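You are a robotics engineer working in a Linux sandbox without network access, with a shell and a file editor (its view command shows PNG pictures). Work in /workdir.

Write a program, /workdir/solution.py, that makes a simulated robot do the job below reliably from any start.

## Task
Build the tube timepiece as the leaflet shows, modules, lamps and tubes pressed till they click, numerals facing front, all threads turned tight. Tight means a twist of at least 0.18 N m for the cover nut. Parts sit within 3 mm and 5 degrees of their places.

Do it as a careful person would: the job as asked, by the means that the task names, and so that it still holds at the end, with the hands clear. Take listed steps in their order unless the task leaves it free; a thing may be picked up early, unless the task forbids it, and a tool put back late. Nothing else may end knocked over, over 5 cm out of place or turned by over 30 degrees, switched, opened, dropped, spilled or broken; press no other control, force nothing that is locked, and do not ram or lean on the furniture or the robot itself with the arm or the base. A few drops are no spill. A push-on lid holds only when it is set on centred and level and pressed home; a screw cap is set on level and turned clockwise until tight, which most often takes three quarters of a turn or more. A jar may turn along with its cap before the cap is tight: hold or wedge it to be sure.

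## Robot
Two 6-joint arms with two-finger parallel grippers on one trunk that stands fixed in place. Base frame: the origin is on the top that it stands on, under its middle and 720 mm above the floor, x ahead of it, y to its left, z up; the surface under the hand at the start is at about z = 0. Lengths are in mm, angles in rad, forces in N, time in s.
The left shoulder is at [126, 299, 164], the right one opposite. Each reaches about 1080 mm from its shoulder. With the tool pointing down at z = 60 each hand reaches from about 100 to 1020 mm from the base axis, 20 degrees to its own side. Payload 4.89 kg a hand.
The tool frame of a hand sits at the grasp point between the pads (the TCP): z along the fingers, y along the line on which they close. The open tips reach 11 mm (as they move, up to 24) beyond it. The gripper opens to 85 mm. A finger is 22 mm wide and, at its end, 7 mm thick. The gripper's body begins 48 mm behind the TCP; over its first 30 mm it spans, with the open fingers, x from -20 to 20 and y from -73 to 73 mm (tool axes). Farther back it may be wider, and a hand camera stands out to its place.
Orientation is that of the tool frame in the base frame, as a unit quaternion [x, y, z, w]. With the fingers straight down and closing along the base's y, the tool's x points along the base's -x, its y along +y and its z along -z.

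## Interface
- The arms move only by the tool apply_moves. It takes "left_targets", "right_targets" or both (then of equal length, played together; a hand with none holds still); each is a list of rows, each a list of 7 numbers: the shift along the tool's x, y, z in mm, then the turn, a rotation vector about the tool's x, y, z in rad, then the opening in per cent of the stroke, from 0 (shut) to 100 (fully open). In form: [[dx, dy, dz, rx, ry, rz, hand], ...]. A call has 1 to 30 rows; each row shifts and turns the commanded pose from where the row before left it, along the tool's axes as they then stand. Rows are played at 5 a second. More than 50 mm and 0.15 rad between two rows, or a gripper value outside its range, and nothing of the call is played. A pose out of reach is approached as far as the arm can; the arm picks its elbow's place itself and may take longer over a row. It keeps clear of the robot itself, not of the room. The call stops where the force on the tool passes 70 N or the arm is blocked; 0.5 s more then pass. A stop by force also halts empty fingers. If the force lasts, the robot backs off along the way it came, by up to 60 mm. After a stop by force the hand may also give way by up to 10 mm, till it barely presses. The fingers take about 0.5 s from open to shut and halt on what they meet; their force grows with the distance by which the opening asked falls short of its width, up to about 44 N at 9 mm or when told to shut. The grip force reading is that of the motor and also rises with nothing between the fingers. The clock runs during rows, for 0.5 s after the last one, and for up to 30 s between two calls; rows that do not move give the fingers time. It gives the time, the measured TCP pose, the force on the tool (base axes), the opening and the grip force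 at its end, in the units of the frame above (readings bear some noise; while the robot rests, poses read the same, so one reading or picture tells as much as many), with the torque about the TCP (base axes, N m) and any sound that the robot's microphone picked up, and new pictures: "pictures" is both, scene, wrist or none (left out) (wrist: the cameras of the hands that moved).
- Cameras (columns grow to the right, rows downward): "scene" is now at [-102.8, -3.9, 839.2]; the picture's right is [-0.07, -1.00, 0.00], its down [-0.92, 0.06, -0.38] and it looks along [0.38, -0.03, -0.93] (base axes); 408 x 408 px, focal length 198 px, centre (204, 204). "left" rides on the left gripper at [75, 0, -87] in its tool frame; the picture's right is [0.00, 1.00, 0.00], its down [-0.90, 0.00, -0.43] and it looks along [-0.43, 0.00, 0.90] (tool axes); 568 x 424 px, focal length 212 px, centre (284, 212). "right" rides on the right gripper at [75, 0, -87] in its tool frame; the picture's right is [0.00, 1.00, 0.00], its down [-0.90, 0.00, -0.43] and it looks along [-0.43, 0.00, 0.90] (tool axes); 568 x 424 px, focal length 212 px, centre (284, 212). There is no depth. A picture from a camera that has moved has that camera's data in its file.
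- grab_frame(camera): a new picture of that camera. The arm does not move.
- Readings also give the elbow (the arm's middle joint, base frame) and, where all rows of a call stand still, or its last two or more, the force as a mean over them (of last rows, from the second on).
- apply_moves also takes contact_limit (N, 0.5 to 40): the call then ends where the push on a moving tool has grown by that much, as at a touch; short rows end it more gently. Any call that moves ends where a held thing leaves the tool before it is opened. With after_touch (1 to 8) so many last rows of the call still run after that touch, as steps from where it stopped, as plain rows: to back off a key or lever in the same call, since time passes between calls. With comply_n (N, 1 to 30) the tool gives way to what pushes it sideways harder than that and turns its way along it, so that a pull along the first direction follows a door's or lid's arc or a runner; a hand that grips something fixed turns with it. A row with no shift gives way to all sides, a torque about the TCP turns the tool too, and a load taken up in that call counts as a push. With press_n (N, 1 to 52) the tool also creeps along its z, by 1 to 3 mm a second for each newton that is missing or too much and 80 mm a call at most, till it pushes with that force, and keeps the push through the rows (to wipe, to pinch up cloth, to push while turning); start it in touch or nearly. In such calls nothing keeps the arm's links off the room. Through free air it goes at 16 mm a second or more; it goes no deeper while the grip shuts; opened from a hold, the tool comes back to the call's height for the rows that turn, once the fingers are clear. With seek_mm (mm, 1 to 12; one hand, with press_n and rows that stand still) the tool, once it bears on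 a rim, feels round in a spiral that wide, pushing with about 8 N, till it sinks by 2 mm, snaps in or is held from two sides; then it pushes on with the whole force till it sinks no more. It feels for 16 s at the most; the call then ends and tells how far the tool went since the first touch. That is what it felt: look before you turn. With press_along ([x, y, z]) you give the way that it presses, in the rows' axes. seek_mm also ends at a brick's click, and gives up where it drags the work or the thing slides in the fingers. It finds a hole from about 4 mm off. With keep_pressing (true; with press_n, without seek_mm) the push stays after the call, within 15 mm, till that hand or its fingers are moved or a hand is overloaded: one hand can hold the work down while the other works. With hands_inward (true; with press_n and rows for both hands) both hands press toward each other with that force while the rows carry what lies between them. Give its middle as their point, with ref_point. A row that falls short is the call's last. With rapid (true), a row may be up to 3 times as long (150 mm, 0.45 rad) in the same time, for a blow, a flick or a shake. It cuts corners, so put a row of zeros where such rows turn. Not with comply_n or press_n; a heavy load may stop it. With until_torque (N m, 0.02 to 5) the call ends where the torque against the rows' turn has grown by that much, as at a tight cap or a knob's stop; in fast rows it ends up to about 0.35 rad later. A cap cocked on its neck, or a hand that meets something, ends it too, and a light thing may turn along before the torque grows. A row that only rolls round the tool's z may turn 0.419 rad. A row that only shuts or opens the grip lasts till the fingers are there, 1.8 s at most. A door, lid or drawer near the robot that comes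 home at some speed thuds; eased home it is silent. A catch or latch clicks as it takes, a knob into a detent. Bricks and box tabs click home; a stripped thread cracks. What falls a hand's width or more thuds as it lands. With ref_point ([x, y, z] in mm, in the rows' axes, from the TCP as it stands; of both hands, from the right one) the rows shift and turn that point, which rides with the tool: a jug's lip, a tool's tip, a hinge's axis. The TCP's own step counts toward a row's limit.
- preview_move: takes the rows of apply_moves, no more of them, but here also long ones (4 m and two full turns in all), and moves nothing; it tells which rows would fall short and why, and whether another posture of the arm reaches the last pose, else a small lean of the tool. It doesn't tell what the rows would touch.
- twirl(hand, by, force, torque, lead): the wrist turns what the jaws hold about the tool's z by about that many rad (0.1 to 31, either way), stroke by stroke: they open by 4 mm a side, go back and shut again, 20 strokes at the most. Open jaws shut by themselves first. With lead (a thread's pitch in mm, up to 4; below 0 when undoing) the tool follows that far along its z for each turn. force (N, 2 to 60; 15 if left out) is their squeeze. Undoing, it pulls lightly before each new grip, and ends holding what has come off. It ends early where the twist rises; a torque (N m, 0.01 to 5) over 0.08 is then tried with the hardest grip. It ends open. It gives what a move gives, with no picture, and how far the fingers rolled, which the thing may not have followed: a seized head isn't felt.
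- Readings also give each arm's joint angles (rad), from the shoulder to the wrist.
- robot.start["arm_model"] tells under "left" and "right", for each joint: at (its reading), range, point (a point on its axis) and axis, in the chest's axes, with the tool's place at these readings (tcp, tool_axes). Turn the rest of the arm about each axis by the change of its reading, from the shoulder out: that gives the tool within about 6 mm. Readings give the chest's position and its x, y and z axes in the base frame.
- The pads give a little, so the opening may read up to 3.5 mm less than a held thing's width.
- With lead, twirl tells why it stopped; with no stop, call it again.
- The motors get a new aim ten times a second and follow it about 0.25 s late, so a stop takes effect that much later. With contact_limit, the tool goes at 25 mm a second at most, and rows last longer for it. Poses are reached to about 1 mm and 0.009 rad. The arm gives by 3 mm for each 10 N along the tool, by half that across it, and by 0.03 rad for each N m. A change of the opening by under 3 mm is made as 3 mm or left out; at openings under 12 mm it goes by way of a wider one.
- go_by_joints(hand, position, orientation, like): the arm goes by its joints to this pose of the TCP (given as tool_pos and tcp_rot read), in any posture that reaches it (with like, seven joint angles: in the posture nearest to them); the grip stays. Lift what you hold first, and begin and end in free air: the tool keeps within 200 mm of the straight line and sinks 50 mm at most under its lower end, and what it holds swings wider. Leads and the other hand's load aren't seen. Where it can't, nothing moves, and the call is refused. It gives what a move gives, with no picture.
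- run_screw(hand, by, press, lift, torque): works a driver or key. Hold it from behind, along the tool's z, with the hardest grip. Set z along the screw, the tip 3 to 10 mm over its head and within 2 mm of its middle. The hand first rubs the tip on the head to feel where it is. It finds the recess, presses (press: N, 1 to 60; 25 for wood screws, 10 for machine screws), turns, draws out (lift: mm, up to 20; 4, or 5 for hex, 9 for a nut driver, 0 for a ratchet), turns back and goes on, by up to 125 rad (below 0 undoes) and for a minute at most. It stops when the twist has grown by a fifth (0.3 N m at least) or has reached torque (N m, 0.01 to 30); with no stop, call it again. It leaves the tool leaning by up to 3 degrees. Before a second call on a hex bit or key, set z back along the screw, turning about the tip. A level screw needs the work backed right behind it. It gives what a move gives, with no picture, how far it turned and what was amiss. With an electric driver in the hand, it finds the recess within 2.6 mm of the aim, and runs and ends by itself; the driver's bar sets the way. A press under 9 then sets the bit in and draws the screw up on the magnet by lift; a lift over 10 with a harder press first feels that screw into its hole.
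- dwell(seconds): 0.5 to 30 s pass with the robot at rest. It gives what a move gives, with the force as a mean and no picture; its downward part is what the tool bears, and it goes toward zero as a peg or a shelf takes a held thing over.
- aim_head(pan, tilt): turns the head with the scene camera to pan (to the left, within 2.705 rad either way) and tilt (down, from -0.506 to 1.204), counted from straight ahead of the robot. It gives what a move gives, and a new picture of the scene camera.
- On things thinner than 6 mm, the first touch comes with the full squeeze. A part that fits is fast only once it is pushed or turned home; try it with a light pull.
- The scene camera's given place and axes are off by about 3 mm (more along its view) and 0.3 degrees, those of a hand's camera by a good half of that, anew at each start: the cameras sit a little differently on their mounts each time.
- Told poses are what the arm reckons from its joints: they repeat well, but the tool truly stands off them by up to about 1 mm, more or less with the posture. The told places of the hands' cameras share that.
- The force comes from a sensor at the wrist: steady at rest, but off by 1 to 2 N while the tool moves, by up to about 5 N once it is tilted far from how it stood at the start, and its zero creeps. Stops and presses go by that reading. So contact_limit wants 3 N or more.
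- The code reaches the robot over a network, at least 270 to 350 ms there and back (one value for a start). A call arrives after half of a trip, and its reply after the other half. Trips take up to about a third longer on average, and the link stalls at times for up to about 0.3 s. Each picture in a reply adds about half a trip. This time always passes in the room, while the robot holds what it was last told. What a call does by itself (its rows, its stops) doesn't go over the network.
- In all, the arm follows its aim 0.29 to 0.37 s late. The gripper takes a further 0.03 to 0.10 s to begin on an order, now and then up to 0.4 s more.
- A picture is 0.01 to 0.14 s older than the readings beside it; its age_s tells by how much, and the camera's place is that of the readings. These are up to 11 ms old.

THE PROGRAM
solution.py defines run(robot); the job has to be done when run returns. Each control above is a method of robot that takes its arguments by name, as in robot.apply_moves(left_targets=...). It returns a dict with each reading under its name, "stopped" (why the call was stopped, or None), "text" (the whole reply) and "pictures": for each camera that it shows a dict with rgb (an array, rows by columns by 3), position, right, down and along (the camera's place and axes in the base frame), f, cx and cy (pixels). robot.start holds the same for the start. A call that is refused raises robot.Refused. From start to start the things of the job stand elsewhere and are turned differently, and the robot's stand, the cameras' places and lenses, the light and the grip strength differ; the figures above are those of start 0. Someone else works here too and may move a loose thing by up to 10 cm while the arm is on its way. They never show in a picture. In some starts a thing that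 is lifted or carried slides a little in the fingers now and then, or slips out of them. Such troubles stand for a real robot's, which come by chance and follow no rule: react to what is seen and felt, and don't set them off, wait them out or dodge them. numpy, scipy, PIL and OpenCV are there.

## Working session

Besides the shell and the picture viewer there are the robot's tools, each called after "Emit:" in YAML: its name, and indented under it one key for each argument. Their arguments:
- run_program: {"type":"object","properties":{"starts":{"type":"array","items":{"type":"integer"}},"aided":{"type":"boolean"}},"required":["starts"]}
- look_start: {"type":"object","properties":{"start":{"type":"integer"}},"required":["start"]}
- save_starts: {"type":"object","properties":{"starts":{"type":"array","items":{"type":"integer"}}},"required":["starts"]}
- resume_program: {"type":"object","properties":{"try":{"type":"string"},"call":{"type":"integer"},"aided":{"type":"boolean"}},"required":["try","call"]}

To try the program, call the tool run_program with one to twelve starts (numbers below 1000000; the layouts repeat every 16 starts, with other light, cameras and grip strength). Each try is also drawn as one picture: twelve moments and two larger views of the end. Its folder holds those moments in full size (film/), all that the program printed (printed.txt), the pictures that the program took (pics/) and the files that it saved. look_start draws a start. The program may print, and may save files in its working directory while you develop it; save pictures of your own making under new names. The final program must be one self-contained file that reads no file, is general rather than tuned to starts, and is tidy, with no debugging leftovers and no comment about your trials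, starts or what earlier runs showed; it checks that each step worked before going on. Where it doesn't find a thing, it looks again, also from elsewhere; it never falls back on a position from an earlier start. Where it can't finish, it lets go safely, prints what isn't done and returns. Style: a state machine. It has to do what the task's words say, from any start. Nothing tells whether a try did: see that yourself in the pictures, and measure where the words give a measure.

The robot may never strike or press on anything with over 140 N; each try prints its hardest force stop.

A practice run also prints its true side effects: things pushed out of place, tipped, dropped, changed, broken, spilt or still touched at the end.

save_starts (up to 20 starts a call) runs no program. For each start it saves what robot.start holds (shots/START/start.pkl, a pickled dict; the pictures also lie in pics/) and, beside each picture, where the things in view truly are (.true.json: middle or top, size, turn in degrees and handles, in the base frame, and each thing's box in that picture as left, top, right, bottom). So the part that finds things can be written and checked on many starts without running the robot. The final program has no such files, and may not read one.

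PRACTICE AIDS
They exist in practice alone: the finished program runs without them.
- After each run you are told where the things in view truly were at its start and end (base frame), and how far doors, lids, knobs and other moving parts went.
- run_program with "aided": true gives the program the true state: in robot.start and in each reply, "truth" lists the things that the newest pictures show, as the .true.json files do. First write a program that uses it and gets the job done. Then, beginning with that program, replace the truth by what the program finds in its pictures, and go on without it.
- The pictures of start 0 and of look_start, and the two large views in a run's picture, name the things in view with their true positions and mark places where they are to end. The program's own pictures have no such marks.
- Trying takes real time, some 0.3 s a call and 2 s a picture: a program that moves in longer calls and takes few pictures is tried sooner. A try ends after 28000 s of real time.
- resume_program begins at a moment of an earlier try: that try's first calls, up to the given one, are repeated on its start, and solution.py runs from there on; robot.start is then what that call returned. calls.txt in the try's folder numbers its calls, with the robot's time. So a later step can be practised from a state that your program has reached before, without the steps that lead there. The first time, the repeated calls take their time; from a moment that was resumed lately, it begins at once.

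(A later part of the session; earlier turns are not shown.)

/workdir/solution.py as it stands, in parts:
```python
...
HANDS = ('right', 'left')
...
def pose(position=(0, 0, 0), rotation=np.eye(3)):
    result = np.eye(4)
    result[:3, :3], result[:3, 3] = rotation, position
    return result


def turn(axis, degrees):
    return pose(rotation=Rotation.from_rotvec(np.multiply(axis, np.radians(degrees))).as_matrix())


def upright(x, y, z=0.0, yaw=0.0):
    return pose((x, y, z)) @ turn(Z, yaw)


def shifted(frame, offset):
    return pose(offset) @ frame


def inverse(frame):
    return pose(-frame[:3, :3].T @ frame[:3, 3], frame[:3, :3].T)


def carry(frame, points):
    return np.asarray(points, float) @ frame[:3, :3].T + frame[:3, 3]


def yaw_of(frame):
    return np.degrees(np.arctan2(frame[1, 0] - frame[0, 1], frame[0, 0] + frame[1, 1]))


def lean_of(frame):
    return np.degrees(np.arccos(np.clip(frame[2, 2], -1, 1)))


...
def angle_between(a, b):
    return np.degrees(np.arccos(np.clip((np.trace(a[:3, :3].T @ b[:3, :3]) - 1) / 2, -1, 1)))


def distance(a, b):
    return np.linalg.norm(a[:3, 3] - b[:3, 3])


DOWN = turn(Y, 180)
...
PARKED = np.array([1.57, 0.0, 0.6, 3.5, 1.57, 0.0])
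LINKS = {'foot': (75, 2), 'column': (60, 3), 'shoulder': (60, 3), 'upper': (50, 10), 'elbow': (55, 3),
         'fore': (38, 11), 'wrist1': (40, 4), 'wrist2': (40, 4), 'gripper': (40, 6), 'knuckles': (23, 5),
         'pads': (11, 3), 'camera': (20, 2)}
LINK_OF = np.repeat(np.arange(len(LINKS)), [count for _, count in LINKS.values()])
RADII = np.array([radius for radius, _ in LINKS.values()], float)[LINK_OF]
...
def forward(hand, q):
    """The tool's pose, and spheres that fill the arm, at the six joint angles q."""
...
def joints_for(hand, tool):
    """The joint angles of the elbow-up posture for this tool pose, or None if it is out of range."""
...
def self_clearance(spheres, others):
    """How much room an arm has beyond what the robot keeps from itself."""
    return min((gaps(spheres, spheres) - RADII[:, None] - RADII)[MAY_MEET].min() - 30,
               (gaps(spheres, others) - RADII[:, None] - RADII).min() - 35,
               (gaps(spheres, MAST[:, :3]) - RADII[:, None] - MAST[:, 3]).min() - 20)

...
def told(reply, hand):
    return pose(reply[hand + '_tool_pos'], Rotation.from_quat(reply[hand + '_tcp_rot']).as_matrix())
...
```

View /workdir/view/b.png

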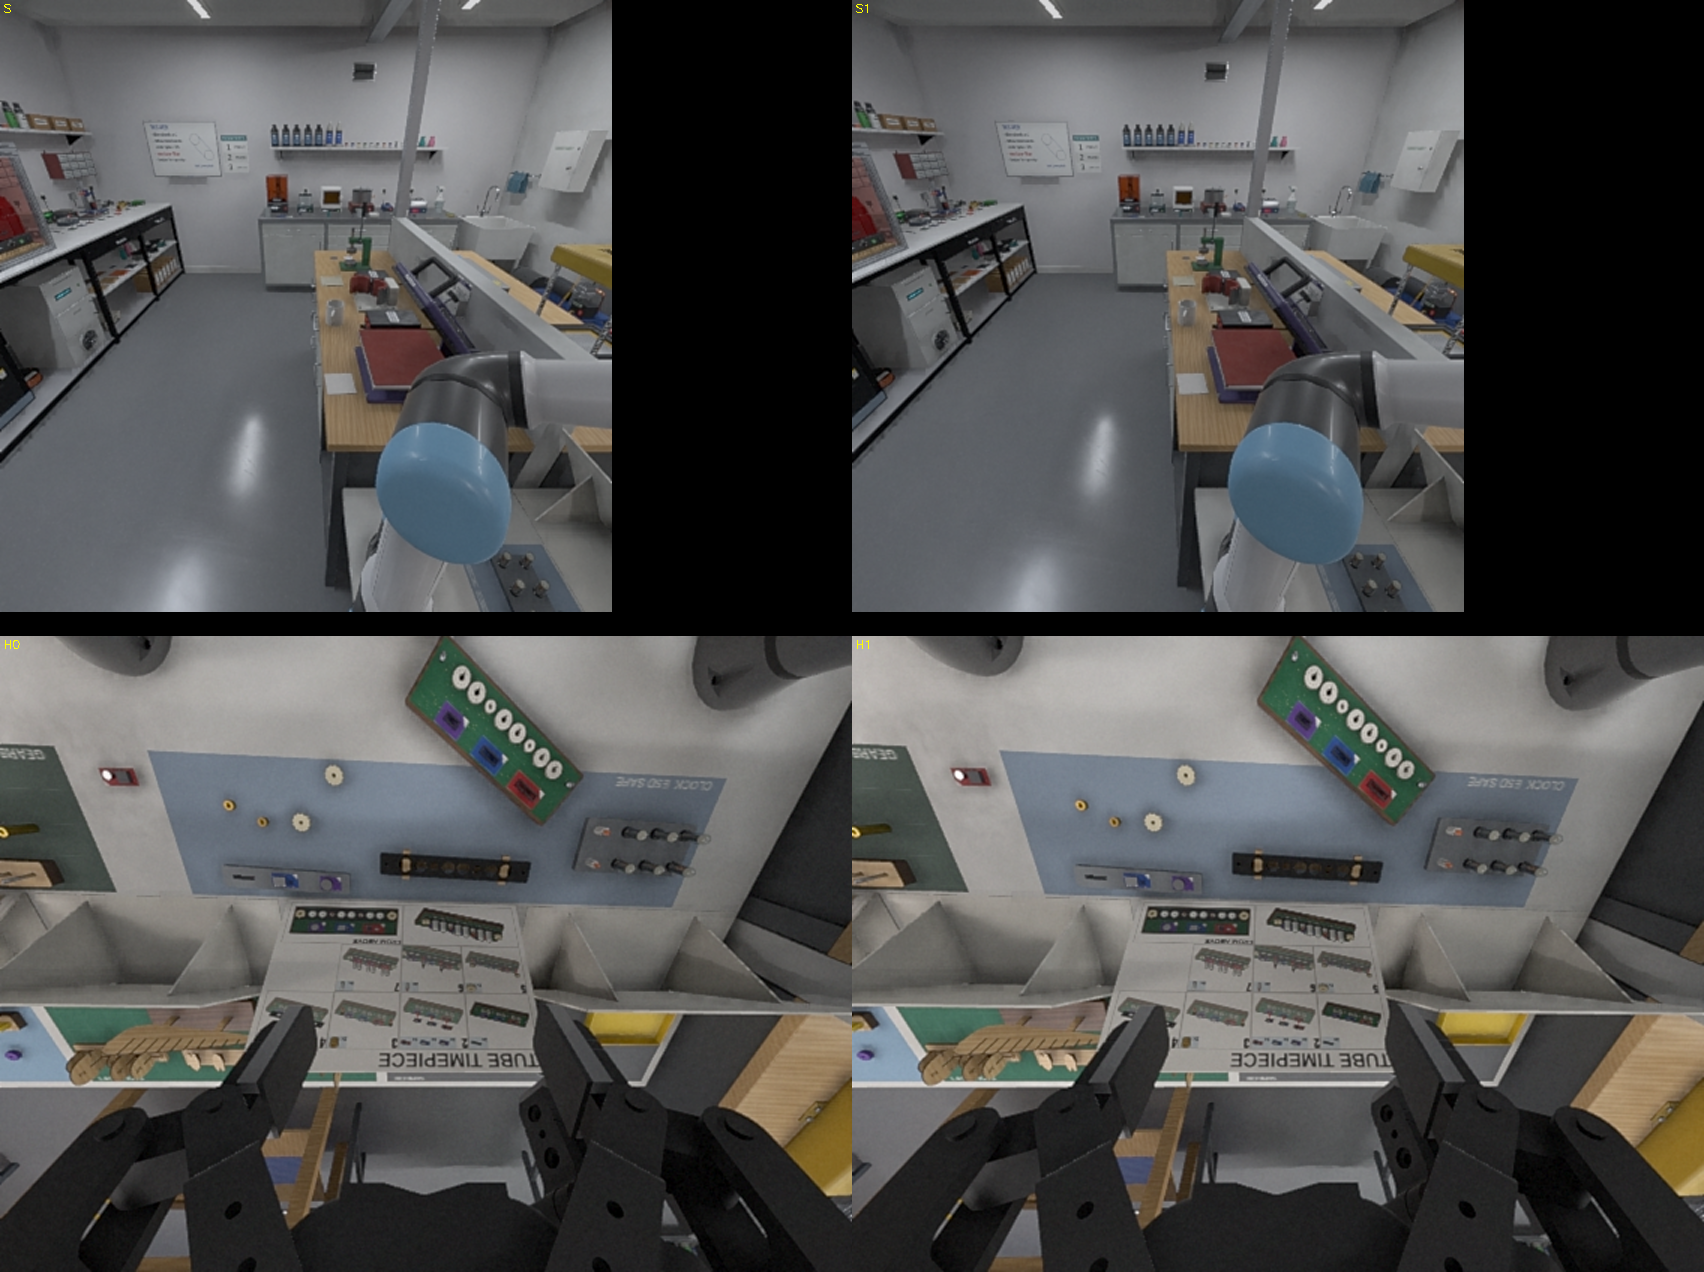

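```bash
cd /workdir && cat > src/c_space.py <<'EOF'


def tip_reach(opening):
    """How far the fingertips stand beyond the tool's origin at this opening."""
    return np.sqrt(57.5 ** 2 - (opening / 2 - 5.5) ** 2) - 33


def lattice(xs, ys, zs):
    return np.array(list(itertools.product(xs, ys, zs)), float)


FINGER = np.vstack([lattice((-11, -4, 4, 11), (0, 7.5), (0, -7, -14)),
                    lattice((-11, -4, 4, 11), (0, 7, 14), (-20, -29, -38)),
                    lattice((-19, -10, 0, 10, 19), (0, 10, 20, 31), (-46, -58))])


def finger_points(opening):
    finger = FINGER + (0, opening / 2, tip_reach(opening))
    return np.vstack([finger, finger * (1, -1, 1)])


# ---------------------------------------------------------------- the bench and what stands on it

@dataclass
class Solid:
    """A box with rounded upright edges; a cylinder when the radius fills it."""
    frame: np.ndarray
    half: tuple
    radius: float = 0.0

    def moved(self, frame):
        return Solid(frame @ self.frame, self.half, self.radius)

    def points(self):
        spans = [np.linspace(-h, h, max(2, int(h / 6) + 2)) for h in self.half]
        points = lattice(*spans)
        if self.radius >= max(self.half[:2]):
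            points[:, :2] *= self.radius / np.maximum(np.hypot(*points[:, :2].T), self.radius)[:, None]
        return carry(self.frame, points)


def block(x, y, length, width, bottom, top):
    return Solid(pose((x, y, (bottom + top) / 2)), (length / 2, width / 2, (top - bottom) / 2))


def cylinder(x, y, radius, bottom, top):
    return Solid(pose((x, y, (bottom + top) / 2)), (radius, radius, (top - bottom) / 2), radius)


class Clutter:
    """Distances from points to a set of solids."""

    def __init__(self, solids):
        solids = list(solids) or [block(0, 0, 1, 1, -100, -99)]
        frames = np.array([inverse(solid.frame) for solid in solids])
        self.axes, self.offsets = frames[:, :3, :3].transpose(0, 2, 1), frames[:, None, :3, 3]
        self.radii = np.array([solid.radius for solid in solids])[:, None]
        self.half = np.array([solid.half for solid in solids])[:, None]

    def distances(self, points):
        beyond = np.abs(points @ self.axes + self.offsets) - self.half
        x, y = beyond[..., 0] + self.radii, beyond[..., 1] + self.radii
        side = np.hypot(np.maximum(x, 0), np.maximum(y, 0)) + np.minimum(np.maximum(x, y), 0) - self.radii
        z = beyond[..., 2]
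        return (np.hypot(np.maximum(side, 0), np.maximum(z, 0)) + np.minimum(np.maximum(side, z), 0)).min(0)


@dataclass
class Bench:
    """The bench, told by the far and left edges of the kit's mat. Leaflets stand behind the mat."""
    far: float
    left: float

    def clearance(self, points, radii):
        x, y, z = (points + np.outer(radii, (1, 1, -1))).T
        lean = 5 + 0.5 * np.maximum(points[:, 2] - radii / 4, 0)
        beside_leaflet = np.abs(points[:, 1] - self.left + 520) > 170 - radii
        behind = np.maximum(self.far + np.where(beside_leaflet, np.minimum(lean, 40), lean) - x, z - 275)
        over_neighbour = np.minimum(np.minimum(z - 230, self.far - 50 - x), self.left + 230 - y)
        return min(behind.min(), np.maximum(self.left + 135 - y, over_neighbour).min())

    def holds(self, point):
        return -20 < point[0] < self.far + 15 and self.left - 1030 < point[1] < self.left + 120


class Planner:
    """Tells whether a pose is free for one arm and finds ways between poses."""
    LOW_LINKS = LINK_OF >= list(LINKS).index('wrist1')
    BULK = LOW_LINKS & (LINK_OF != list(LINKS).index('pads'))

    def __init__(self, hand, other_joints, bench, solids):
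        self.hand, self.bench, self.clutter = hand, bench, Clutter(solids)
        self.others = forward(HANDS[hand == 'right'], other_joints)[1]

    def room(self, tool, opening, load=None):
        """The arm's room from the robot itself, and the hand's room from everything else."""
        q = joints_for(self.hand, tool)
        if q is None:
            return -99.0, -99.0
        spheres = forward(self.hand, q)[1]
        own = self_clearance(spheres, self.others)
        if own < -20:
            return own, -99.0
        points = carry(tool, finger_points(opening) if load is None else np.vstack([finger_points(opening), load]))
        radii = np.concatenate([RADII[self.BULK] + 8, np.zeros(len(points))])
        near = np.vstack([spheres[self.BULK], points])
        things = (np.minimum(self.clutter.distances(near), near[:, 2]) - radii).min()
        walls = min(self.bench.clearance(spheres, RADII), self.bench.clearance(points, np.zeros(len(points))))
        return own, min(things, walls)

    def sweep(self, start, goal, level):
        """Poses along the straight way through joint space; if level, at evenly changing height."""
        first, last = joints_for(self.hand, start), joints_for(self.hand, goal)
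        if first is None or last is None:
            return None
        count = max(2, int(distance(start, goal) / 46), int(angle_between(start, goal) / 8))
        while True:
            path = [forward(self.hand, q)[0] for q in np.linspace(first, last, count)]
            if level:
                for tool, height in zip(path, np.linspace(start[2, 3], goal[2, 3], count)):
                    tool[2, 3] = height
            if all(distance(a, b) < 46 and angle_between(a, b) < 8 for a, b in zip(path, path[1:])):
                return path[1:]
            count += 1 + count // 8

    def stopovers(self, start, goal):
        """Lists of poses to pass through, the most direct first."""
        def at_height(tool, z):
            return shifted(tool, max(z - tool[2, 3], 0) * Z)

        def in_the_open(tool, reach):
            q = joints_for(self.hand, tool)
            return forward(self.hand, [q[0], *reach, sum(reach), np.pi / 2, q[5]])[0]

        yield []
        for z in (110, 150, 200):
            yield [at_height(start, z), at_height(goal, z)]
        for reach in ((-0.1, 2.15), (0.0, 1.4), (-0.3, 2.0), (-0.1, 1.0)):
            yield [in_the_open(start, reach), at_height(goal, 150)]
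            yield [at_height(start, 150), in_the_open(goal, reach)]
            yield [in_the_open(start, reach), in_the_open(goal, reach)]
            yield [at_height(start, 150), in_the_open(start, reach), in_the_open(goal, reach), at_height(goal, 150)]

    def route(self, start, goal, opening, load=None):
        """A free path of poses from start to goal, or None."""
        if joints_for(self.hand, start) is None or joints_for(self.hand, goal) is None:
            return None
        ends = [(end, self.room(end, opening, load)) for end in (start, goal)]

        def free(tool):
            wanted = np.min([np.add(room, -1 + max(distance(tool, end) - 40, 0) / 4) for end, room in ends], axis=0)
            return np.all(np.array(self.room(tool, opening, load)) >= np.minimum(wanted, (12, 14)))

        for stops in self.stopovers(start, goal):
            stops, path = [start, *stops, goal], []
            for a, b in zip(stops, stops[1:]):
                leg = self.sweep(a, b, level=max(a[2, 3], b[2, 3]) < 400)
                if leg is None or not all(free(tool) for tool in leg):
                    break
                path += leg
            else:
                return path
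        return None
EOF
cat > src/d_body.py <<'EOF'


# ---------------------------------------------------------------- moving the robot

class Trouble(Exception):
    """A step did not go as it should; the state machine decides how to go on."""


def told_pose(reply, hand):
    return pose(reply[hand + '_tool_pos'], Rotation.from_quat(reply[hand + '_tcp_rot']).as_matrix())


def on_grid(tool):
    """The nearest pose that the arm can take: it moves in steps of 1 mm and half a degree."""
    result = pose(np.round(tool[:3, 3]), tool[:3, :3])
    if lean_of(tool @ DOWN) < 0.3:
        result[:3, :3] = (turn(Z, np.round(2 * yaw_of(tool @ DOWN)) / 2) @ DOWN)[:3, :3]
    return result


def straight(start, goal, step, degrees=8.0):
    count = max(1, int(np.ceil(distance(start, goal) / step)), int(np.ceil(angle_between(start, goal) / degrees)))
    spin = Rotation.from_matrix(goal[:3, :3] @ start[:3, :3].T).as_rotvec()
    return [pose(start[:3, 3] + s * (goal[:3, 3] - start[:3, 3]),
                 Rotation.from_rotvec(s * spin).as_matrix() @ start[:3, :3]) for s in np.arange(1, count + 1) / count]


class Arm:
    """One arm. It keeps track of the pose that it was last told to take."""
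    GIVE = 0.35

    def __init__(self, robot, hand):
        self.robot, self.hand, self.reply = robot, hand, robot.start
        self.aim = self.measured
        self.opening = min(self.gap, 85.0)
        self.heard = ''

    @property
    def measured(self):
        return told_pose(self.reply, self.hand)

    @property
    def joints(self):
        return np.delete(self.reply[self.hand + '_joint angles'], 2)

    @property
    def gap(self):
        return self.reply[self.hand + '_finger_gap']

    @property
    def force(self):
        return np.array(self.reply[self.hand + '_ft_force'])

    @property
    def twist(self):
        return self.reply[self.hand + '_torque'][2]

    def rows(self, path):
        rows = []
        for start, goal in zip([self.aim, *path], path):
            step = inverse(start) @ goal
            spin = Rotation.from_matrix(step[:3, :3]).as_rotvec()
            rows.append([*step[:3, 3].tolist(), *spin.tolist(), float(min(self.opening / 0.85, 100))])
        return {self.hand + '_targets': rows}

    def play(self, path, **options):
        """Plays the poses as rows. Returns why the arm stopped short, or None."""
        for first in range(0, len(path), 30):
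            batch = path[first:first + 30]
            self.reply = self.robot.apply_moves(**self.rows(batch), **options)
            self.heard += ' '.join(re.findall(r'heard: (.*)', self.reply['text']))
            stop = self.reply['stopped']
            if stop and 'measured one' in stop:
                self.aim = self.measured
            elif stop:
                self.aim = self.nearest([self.aim, *batch])
            else:
                self.aim = batch[-1]
            if stop:
                return stop
        return None

    def nearest(self, path):
        fine = [tool for a, b in zip(path, path[1:]) for tool in [a, *straight(a, b, 0.25, 0.25)]]
        measured = self.measured
        return min(fine, key=lambda tool: distance(tool, measured) + angle_between(tool, measured))

    def follow(self, path):
        """Goes along a path through free air and makes sure that it got there."""
        stop = self.play(path)
        for _ in range(2):
            if not stop and (distance(self.aim, self.measured) > 3 or angle_between(self.aim, self.measured) > 2):
                stop = self.rest()
        if stop or distance(self.aim, self.measured) > 3 or angle_between(self.aim, self.measured) > 2:
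            self.aim = self.measured
            raise Trouble(f'the {self.hand} arm stopped short: {stop or "it was held back"}')

    def line(self, goal, step=40.0):
        self.follow(straight(self.aim, goal, step))

    def rest(self, rows=1, **options):
        return self.play([self.aim] * rows, **options)

    def grip(self, opening):
        self.opening = opening
        self.rest()
        return self.gap

    def feel(self, goal, force=4.0, step=1.5):
        """Moves straight toward the goal until it touches. Returns whether it touched."""
        return bool(self.play(straight(self.aim, goal, step), contact_limit=force))

    def press(self, force, rows=5, **options):
        """Pushes straight down and keeps the push."""
        along = (-self.aim[2, :3]).tolist()
        self.rest(rows, press_n=force, press_along=along, **options)
        self.aim = shifted(self.aim, (self.measured[2, 3] - self.GIVE * max(self.force[2], 0) - self.aim[2, 3]) * Z)

    def settle(self, tool):
        """Takes a nearby pose as an absolute aim, which ends any doubt about the pose last told."""
        q = joints_for(self.hand, tool)
        try:
            self.reply = self.robot.go_by_joints(
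                hand=self.hand, position=tool[:3, 3].tolist(), like=np.insert(q, 2, 0).tolist(),
                orientation=Rotation.from_matrix(tool[:3, :3]).as_quat().tolist())
            self.aim = self.measured if self.reply['stopped'] else tool
        except self.robot.Refused:
            self.line(tool)

    def accepts(self, path):
        """Whether the robot itself finds every pose of this path in reach."""
        try:
            return 'every row is in reach' in self.robot.preview_move(**self.rows(path))['text']
        except self.robot.Refused:
            return False
EOF
cat > dev/x_rig.py <<'EOF'

import pickle, json, time
np.set_printoptions(precision=2, suppress=True, linewidth=200)
class Rig:
    def __init__(s, robot, far=438, left=469):
        s.r=robot; s.arms={h:Arm(robot,h) for h in HANDS}; s.bench=Bench(far,left); s.solids=[block(250,0,380,1100,0,0.1)]; s.active=None
    def planner(s,h): return Planner(h,s.arms[HANDS[h=='right']].joints,s.bench,s.solids)
    def go(s,h,T,load=None,sync=True):
        a=s.arms[h]
        if s.active not in (None,h): s.park(s.active)
        s.active=h; T=on_grid(T)
        P=s.planner(h).route(a.aim,T,a.opening,load)
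        if P is None: raise Trouble('no route %s %s'%(T[:3,3],s.planner(h).room(T,a.opening)))
        a.follow(P)
        if sync: a.settle(T)
        return a
    def park(s,h):
        a=s.arms[h]; s.active=None
        P=s.planner(h).route(a.aim,forward(h,PARKED)[0],a.opening); a.follow(P)
    def say(s,h,tag):
        a=s.arms[h]; r=a.reply
        extra=[l for l in r['text'].split('\n') if not l.split(':')[0].strip().startswith(('left_','right_','chest','head','time_s','right joints','left joints','stops so'))]
        print(tag,'t',r['time_s'],a.measured[:3,3],'yaw %.1f'%yaw_of(a.measured@DOWN),'f',a.force,'Tz',a.twist,'gap',a.gap,'|',re.sub('the force on the tool changed.*','CONTACT',' '.join(extra))[:220])
    def look(s,h,name):
        rep=s.r.grab_frame(camera=h); a=s.arms[h]
        pickle.dump(dict(pic=rep['pictures'][h],aim=a.aim,told=a.measured,gap=a.gap,hand=h,truth=rep.get('truth')),open(name+'.pkl','wb'))
    def peek(s,h,target,dist,yaw,tilt,name):
        R=turn(Z,yaw)@DOWN@turn(Y,tilt)
        T=shifted(R,np.array(target,float)-R[:3,:3]@(np.array([75,0,-87.])+dist*np.array([-.43,0,.903])))
        try: s.go(h,T); s.look(h,name)
        except Trouble as e: print(name,e)
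def start0(robot):
    g=Rig(robot); PL=upright(188,87,0,-124)
    g.solids=[block(0,0,272,90,0,52).moved(PL),block(0,0,190,88,0,72).moved(upright(331,348,0,-91)),block(0,0,262,50,0,16).moved(upright(374,40,0,-92)),block(0,0,215,36,0,24).moved(upright(405,-260,0,-92))]
    g.park('right'); g.park('left')
    return g,PL
EOF
cat > dev/e19.py <<'EOF'
def run(robot):
    g,PL=start0(robot); h='right'
    P=lambda u,v,z: carry(PL,(u,v,z))
    # camera looks along (-0.43,0,0.9) of the tool: negative tilt makes it look more level
    for k,(yaw,tilt,d) in enumerate(((90,-35,150),(60,-45,150),(120,-30,150))): g.peek(h,(330,280,35),d,yaw,tilt,'lamp%d'%k)
    g.peek(h,P(120,-18,40),130,146,-40,'stud0'); g.peek(h,P(-120,-18,40),130,146,-40,'stud1')
    g.peek(h,P(0,0,35),130,146,-35,'back'); g.peek(h,P(0,0,35),130,146,25,'top')
    g.peek(h,(405,-215,18),130,0,-30,'mods0'); g.peek(h,(405,-215,18),140,90,-35,'mods1');g.peek(h,(405,-215,18),130,0,25,'mods2')
    g.peek(h,(305,-250,8),130,0,-30,'nut0'); g.peek(h,(305,-250,8),130,0,25,'nut1')
    g.peek(h,(257,-478,8),130,-150,-35,'sup0'); g.peek(h,(257,-478,8),130,180,25,'sup1'); g.peek(h,(257,-478,8),130,-90,-35,'sup2')
    g.peek(h,(374,40,16),150,0,25,'cov0'); g.peek(h,(374,40,16),150,0,-30,'cov1')
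    h='left'
    for k,(yaw,tilt,d) in enumerate(((0,-35,140),(0,0,170),(0,25,180),(-90,0,170),(180,0,170))): g.peek(h,(330,350,40),d,yaw,tilt,'tube%d'%k)
EOF
cat > mk.sh <<'EOF'
#!/bin/sh
# usage: mk.sh experiment.py  -> solution.py from the library parts and an experiment
cd /workdir && cat src/[a-d]_*.py dev/x_rig.py "$@" > solution.py
EOF
chmod +x mk.sh; ./mk.sh dev/e19.py
```

```text
(no output)
```

Emit:
run_program:
  starts: [0]
  aided: true

```text
start 0: the program crashed; ended at 89 s after 38 calls; force stops 0; side effects: none; picture: runs/023_start0/film.png
truly, at the start (base frame, mm): clock plinth middle [188.0, 87.0, 26.0], turned -124.0 degrees; cover spacer middle [312.0, -278.0, 6.0], turned 169.0 degrees; clock cover middle [374.0, 40.0, 14.0], turned -92.0 degrees; controller module middle [405.0, -255.0, 16.0], turned -92.0 degrees; timekeeper module middle [408.0, -178.0, 16.0], turned -92.0 degrees; cover nut middle [310.0, -215.0, 8.0], turned 75.0 degrees; digit tube middle [307.0, 423.0, 39.0], turned -91.0 degrees; digit tube middle [359.0, 422.0, 39.0], turned -56.0 degrees; digit tube middle [306.0, 373.0, 39.0], turned -111.0 degrees; digit tube middle [358.0, 372.0, 39.0], turned -81.0 degrees; digit tube middle [305.0, 323.0, 39.0], turned -131.0 degrees; digit tube middle [357.0, 322.0, 39.0], turned -76.0 degrees; dot lamp middle [304.0, 273.0, 29.0], turned -91.0 degrees; dot lamp middle [356.0, 272.0, 29.0], turned -91.0 degrees; leaflet middle [539.0, -50.0, 133.0], turned -90.0 degrees; cover rest middle [374.0, 40.0, 6.0], turned -92.0 degrees
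truly, at the end (base frame, mm): clock plinth middle [188.0, 87.0, 26.0], turned -124.0 degrees; clock cover middle [374.0, 40.0, 14.0], turned -92.0 degrees; controller module middle [326.0, -283.0, 16.0], turned -93.0 degrees; timekeeper module middle [327.0, -206.0, 16.0], turned -91.0 degrees; digit tube middle [307.0, 423.0, 39.0], turned -91.0 degrees; digit tube middle [359.0, 422.0, 39.0], turned -56.0 degrees; digit tube middle [306.0, 373.0, 39.0], turned -111.0 degrees; digit tube middle [358.0, 372.0, 39.0], turned -81.0 degrees; digit tube middle [305.0, 323.0, 39.0], turned -131.0 degrees; digit tube middle [357.0, 322.0, 39.0], turned -76.0 degrees; dot lamp middle [304.0, 273.0, 29.0], turned -91.0 degrees; dot lamp middle [356.0, 272.0, 29.0], turned -91.0 degrees; cover rest middle [374.0, 40.0, 6.0], turned -92.0 degrees; leaflet middle [555.0, -49.0, 133.0], turned -87.0 degrees; tube holder middle [331.0, 348.0, 7.0], turned -91.0 degrees; module holder middle [327.0, -280.0, 7.0], turned -91.0 degrees
lamp0 no route [330. 261.  81.] (np.float64(49.11557283402567), np.float64(-2.0719871906077287))
lamp1 no route [317. 257.  77.] (np.float64(49.552887188599215), np.float64(0.4358438527202322))
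lamp2 no route [338. 267.  82.] (np.float64(47.3001797539126), np.float64(-0.21003346811335177))
nut0 no route [ 306. -250.   44.] (-99.0, -99.0)
nut1 the right arm stopped short: it was held back
sup0 the right arm stopped short: it was held back
sup1 no route [ 227. -478.   27.] (-99.0, -99.0)
sup2 no route [ 257. -476.   44.] (-99.0, -99.0)
Traceback (most recent call last):
  File "solution.py", line 498, in run
    for k,(yaw,tilt,d) in enumerate(((0,-35,140),(0,0,170),(0,25,180),(-90,0,170),(180,0,170))): g.peek(h,(330,350,40),d,yaw,tilt,'tube%d'%k)
                                                                                                 ~~~~~~^^^^^^^^^^^^^^^^^^^^^^^^^^^^^^^^^^^^^^
  File "solution.py", line 479, in peek
    try: s.go(h,T); s.look(h,name)
         ~~~~^^^^^
  File "solution.py", line 459, in go
    if s.active not in (None,h): s.park(s.active)
                                 ~~~~~~^^^^^^^^^^
  File "solution.py", line 468, in park
    P=s.planner(h).route(a.aim,forward(h,PARKED)[0],a.opening); a.follow(P)
                                                                ~~~~~~~~^^^
  File "solution.py", line 404, in follow
    stop = self.play(path)
  File "solution.py", line 382, in play
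    for first in range(0, len(path), 30):
                          ~~~^^^^^^
TypeError: object of type 'NoneType' has no len()
```

View /workdir/runs/023_start0/film.png

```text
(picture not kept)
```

```bash
cd /workdir && ls runs/023_start0; cut -c1-160 runs/023_start0/calls.txt | tail -22; python dev/show.py b runs/023_start0/{stud0,stud1,back,top,mods0,mods1,mods2,cov0,cov1}.pkl -c 3 -r -g 0.8
```

```text
back.pkl
calls.txt
cov0.pkl
cov1.pkl
film
film.png
mods0.pkl
mods1.pkl
mods2.pkl
pics
printed.txt
solution.py
stud0.pkl
stud1.pkl
top.pkl
17 44.7 s grab_frame
18 50.6 s apply_moves
19 51.8 s go_by_joints
20 52.2 s grab_frame
21 56.2 s apply_moves
22 57.4 s go_by_joints
23 57.8 s grab_frame
24 62.1 s apply_moves
25 63.3 s go_by_joints
26 63.6 s grab_frame
27 65.4 s apply_moves
28 66.6 s apply_moves
29 67.7 s apply_moves
30 73.7 s apply_moves
31 74.9 s apply_moves
32 76.1 s apply_moves
33 82.9 s apply_moves
34 84.1 s go_by_joints
35 84.5 s grab_frame
36 87.4 s apply_moves
37 88.6 s go_by_joints
38 88.9 s grab_frame
```

View /workdir/view/b.png

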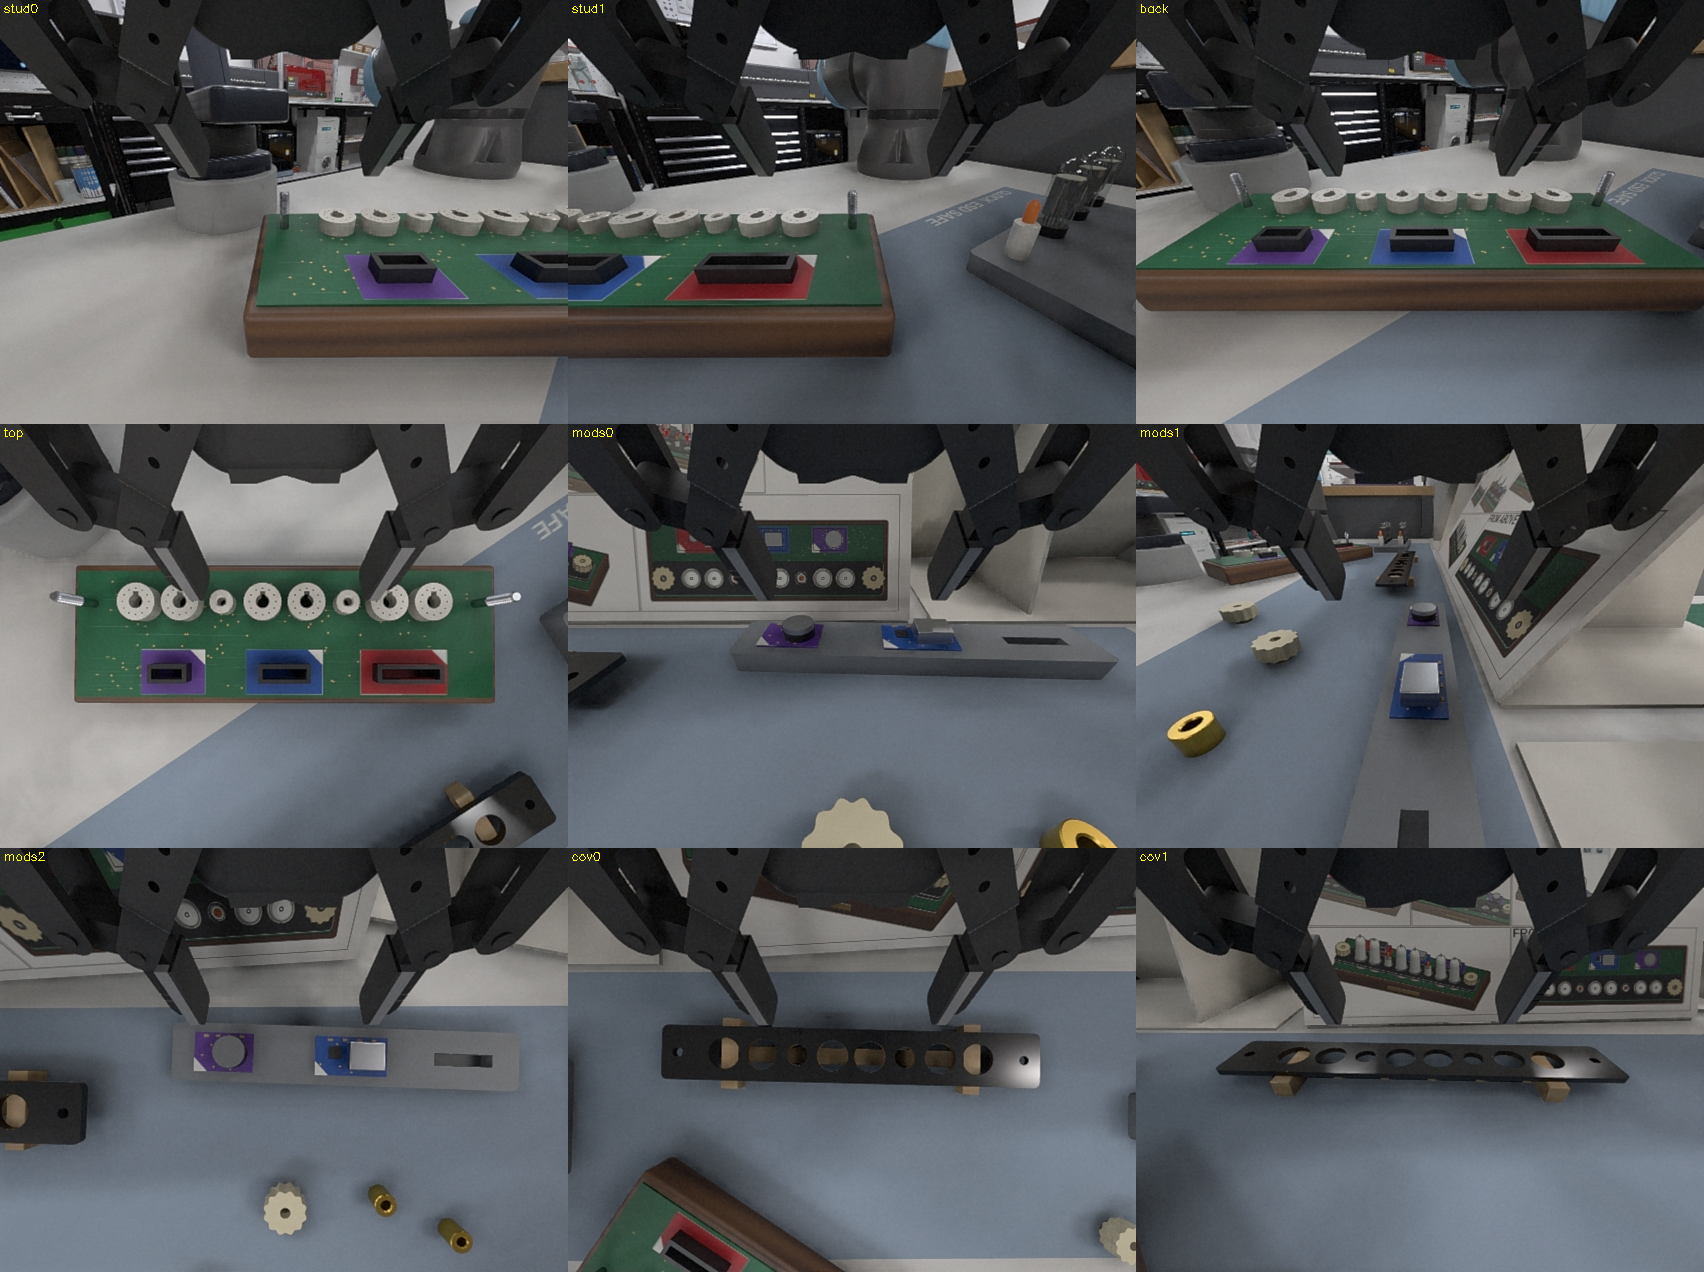

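```bash
cd /workdir && python - <<'EOF'
s=open('dev/x_rig.py').read()
s=s.replace("""        P=s.planner(h).route(a.aim,T,a.opening,load)
""","""        rm=s.planner(h).room(T,a.opening,load)
        if rm[0]<0 or rm[1]<1: raise Trouble('goal not free %s %s'%(T[:3,3],np.round(rm)))
        P=s.planner(h).route(a.aim,T,a.opening,load)
""").replace("s.solids=[block(250,0,380,1100,0,0.1)]","s.solids=[]").replace("block(0,0,190,88,0,72).moved(upright(331,348,0,-91))","block(-25,0,124,76,0,72).moved(upright(331,348,0,-91)),block(75,0,14,66,0,51).moved(upright(331,348,0,-91)),block(0,0,190,88,0,14).moved(upright(331,348,0,-91)),block(280,-250,100,200,0,15)")
open('dev/x_rig.py','w').write(s)
EOF
cat > dev/e19.py <<'EOF'
def run(robot):
    g,PL=start0(robot); h='right'
    P=lambda u,v,z: carry(PL,(u,v,z))
    for k,(yaw,tilt,d) in enumerate(((90,-35,170),(60,-45,170),(120,-30,170))): g.peek(h,(330,272,35),d,yaw,tilt,'lamp%d'%k)
    for k,(yaw,tilt,d) in enumerate(((-60,-35,140),(180,-10,140),(90,0,140))): g.peek(h,(305,-250,8),d,yaw,tilt,'nut%d'%k)
    for k,(yaw,tilt,d) in enumerate(((180,-25,140),(150,-35,140),(-150,-35,140))): g.peek(h,(257,-478,8),d,yaw,tilt,'sup%d'%k)
    h='left'
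    for k,(yaw,tilt,d) in enumerate(((90,-30,180),(60,-40,180),(0,0,190),(90,0,190),(-90,0,190),(140,0,190),(90,25,200))): g.peek(h,(330,350,40),d,yaw,tilt,'tube%d'%k)
    # hold parts up for the other hand's camera
    L=g.arms['left']; R=g.arms['right']
    for name,(x,y,yaw,z,gap) in dict(lamp=(356,272,-91,48,28),tube=(357,322,-76,68,32)).items():
        g.active='left'; L.grip(gap); T=upright(x,y,130,yaw)@DOWN
        g.go('left',T); g.look('left',name+'_h0'); L.line(shifted(T,(z-130)*Z)); g.look('left',name+'_h1'); L.grip(0); g.say('left',name); g.look('left',name+'_h2'); L.line(shifted(T,(z-110)*Z),5); L.line(T); g.look('left',name+'_h3')
        for k,yw in enumerate((-90,0)):
            g.active='left'; g.go('left',upright(330,120,200,yw)@DOWN)
            g.active='right'; g.peek('right',(330,120,160),175,90,-60,name+'_s%d'%k)
            g.go('right',upright(330,-150,250,0)@DOWN)
        g.active='left'; g.go('left',T); L.line(shifted(T,(z-122)*Z)); L.feel(shifted(T,(z-132)*Z)); g.say('left','back'); L.grip(gap); L.line(T)
EOF
./mk.sh dev/e19.py
```

```text
(no output)
```

Emit:
run_program:
  starts: [0]
  aided: true

```text
start 0: the program ran to its end; ended at 211 s after 100 calls; force stops 0; side effects: none; picture: runs/024_start0/film.png
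truly, at the start (base frame, mm): clock plinth middle [188.0, 87.0, 26.0], turned -124.0 degrees; cover spacer middle [312.0, -278.0, 6.0], turned 169.0 degrees; clock cover middle [374.0, 40.0, 14.0], turned -92.0 degrees; controller module middle [405.0, -255.0, 16.0], turned -92.0 degrees; timekeeper module middle [408.0, -178.0, 16.0], turned -92.0 degrees; cover nut middle [310.0, -215.0, 8.0], turned 75.0 degrees; digit tube middle [307.0, 423.0, 39.0], turned -91.0 degrees; digit tube middle [359.0, 422.0, 39.0], turned -56.0 degrees; digit tube middle [306.0, 373.0, 39.0], turned -111.0 degrees; digit tube middle [358.0, 372.0, 39.0], turned -81.0 degrees; digit tube middle [305.0, 323.0, 39.0], turned -131.0 degrees; digit tube middle [357.0, 322.0, 39.0], turned -76.0 degrees; dot lamp middle [304.0, 273.0, 29.0], turned -91.0 degrees; dot lamp middle [356.0, 272.0, 29.0], turned -91.0 degrees; leaflet middle [539.0, -50.0, 133.0], turned -90.0 degrees; cover rest middle [374.0, 40.0, 6.0], turned -92.0 degrees
truly, at the end (base frame, mm): clock plinth middle [188.0, 87.0, 26.0], turned -124.0 degrees; cover spacer middle [312.0, -278.0, 6.0], turned 169.0 degrees; cover spacer middle [289.0, -324.0, 6.0], turned -17.0 degrees; clock cover middle [374.0, 40.0, 14.0], turned -92.0 degrees; supply module middle [257.0, -478.0, 10.0], turned 91.0 degrees; controller module middle [405.0, -255.0, 16.0], turned -92.0 degrees; timekeeper module middle [408.0, -178.0, 16.0], turned -92.0 degrees; cover nut middle [242.0, -156.0, 8.0], turned -41.0 degrees; cover nut middle [310.0, -215.0, 8.0], turned 75.0 degrees; digit tube middle [307.0, 423.0, 39.0], turned -91.0 degrees; digit tube middle [359.0, 422.0, 39.0], turned -56.0 degrees; digit tube middle [306.0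, 373.0, 39.0], turned -111.0 degrees; digit tube middle [358.0, 372.0, 39.0], turned -81.0 degrees; digit tube middle [305.0, 323.0, 39.0], turned -131.0 degrees; digit tube middle [357.0, 322.0, 39.0], turned -76.0 degrees; dot lamp middle [304.0, 273.0, 29.0], turned -91.0 degrees
lamp0 no route [330. 235.  91.] (np.float64(48.91023552064527), np.float64(40.49889903784385))
lamp1 no route [307. 232.  83.] (np.float64(48.74235443557413), np.float64(17.14213562373098))
nut1 goal not free [ 297. -250.   49.] [-99. -99.]
lamp t 138.8 [356.1 272.3  48.4] yaw -91.0 f [-0.2  0.1  0.2] Tz 0.0 gap 12.1 | 
lamp_s0 goal not free [330.  58. 195.] [ -3. 122.]
lamp_s1 goal not free [330.  58. 195.] [-21. -99.]
back t 172.5 [356.6 271.9  48.3] yaw -90.9 f [0.  0.4 1.2] Tz 0.01 gap 12.1 | stopped in row 7 (left hand): CONTACT
tube t 183.0 [356.8 322.2  68.4] yaw -76.0 f [-0.4  0.7  0.8] Tz 0.01 gap 18.0 | 
tube_s0 goal not free [330.  58. 195.] [ -3. 122.]
tube_s1 goal not free [330.  58. 195.] [-21. -99.]
back t 208.1 [356.9 322.   68.6] yaw -76.1 f [-0.3  0.2  1. ] Tz -0.01 gap 18.0 | stopped in row 7 (left hand): CONTACT
```

```bash
cd /workdir; python dev/show.py b runs/024_start0/{tube0,tube1,tube2,tube3,tube4,tube6}.pkl -c 3 -r -g 0.7 --crop 134,100,434,320 -s 2.1;  python dev/show.py c runs/024_start0/{lamp_h0,lamp_h1,lamp_h3,lamp2,tube_h0,tube_h1,tube_h2,tube_h3}.pkl -c 4 -r -g 0.7 --crop 214,180,354,400 -s 3
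```

```text
(no output)
```

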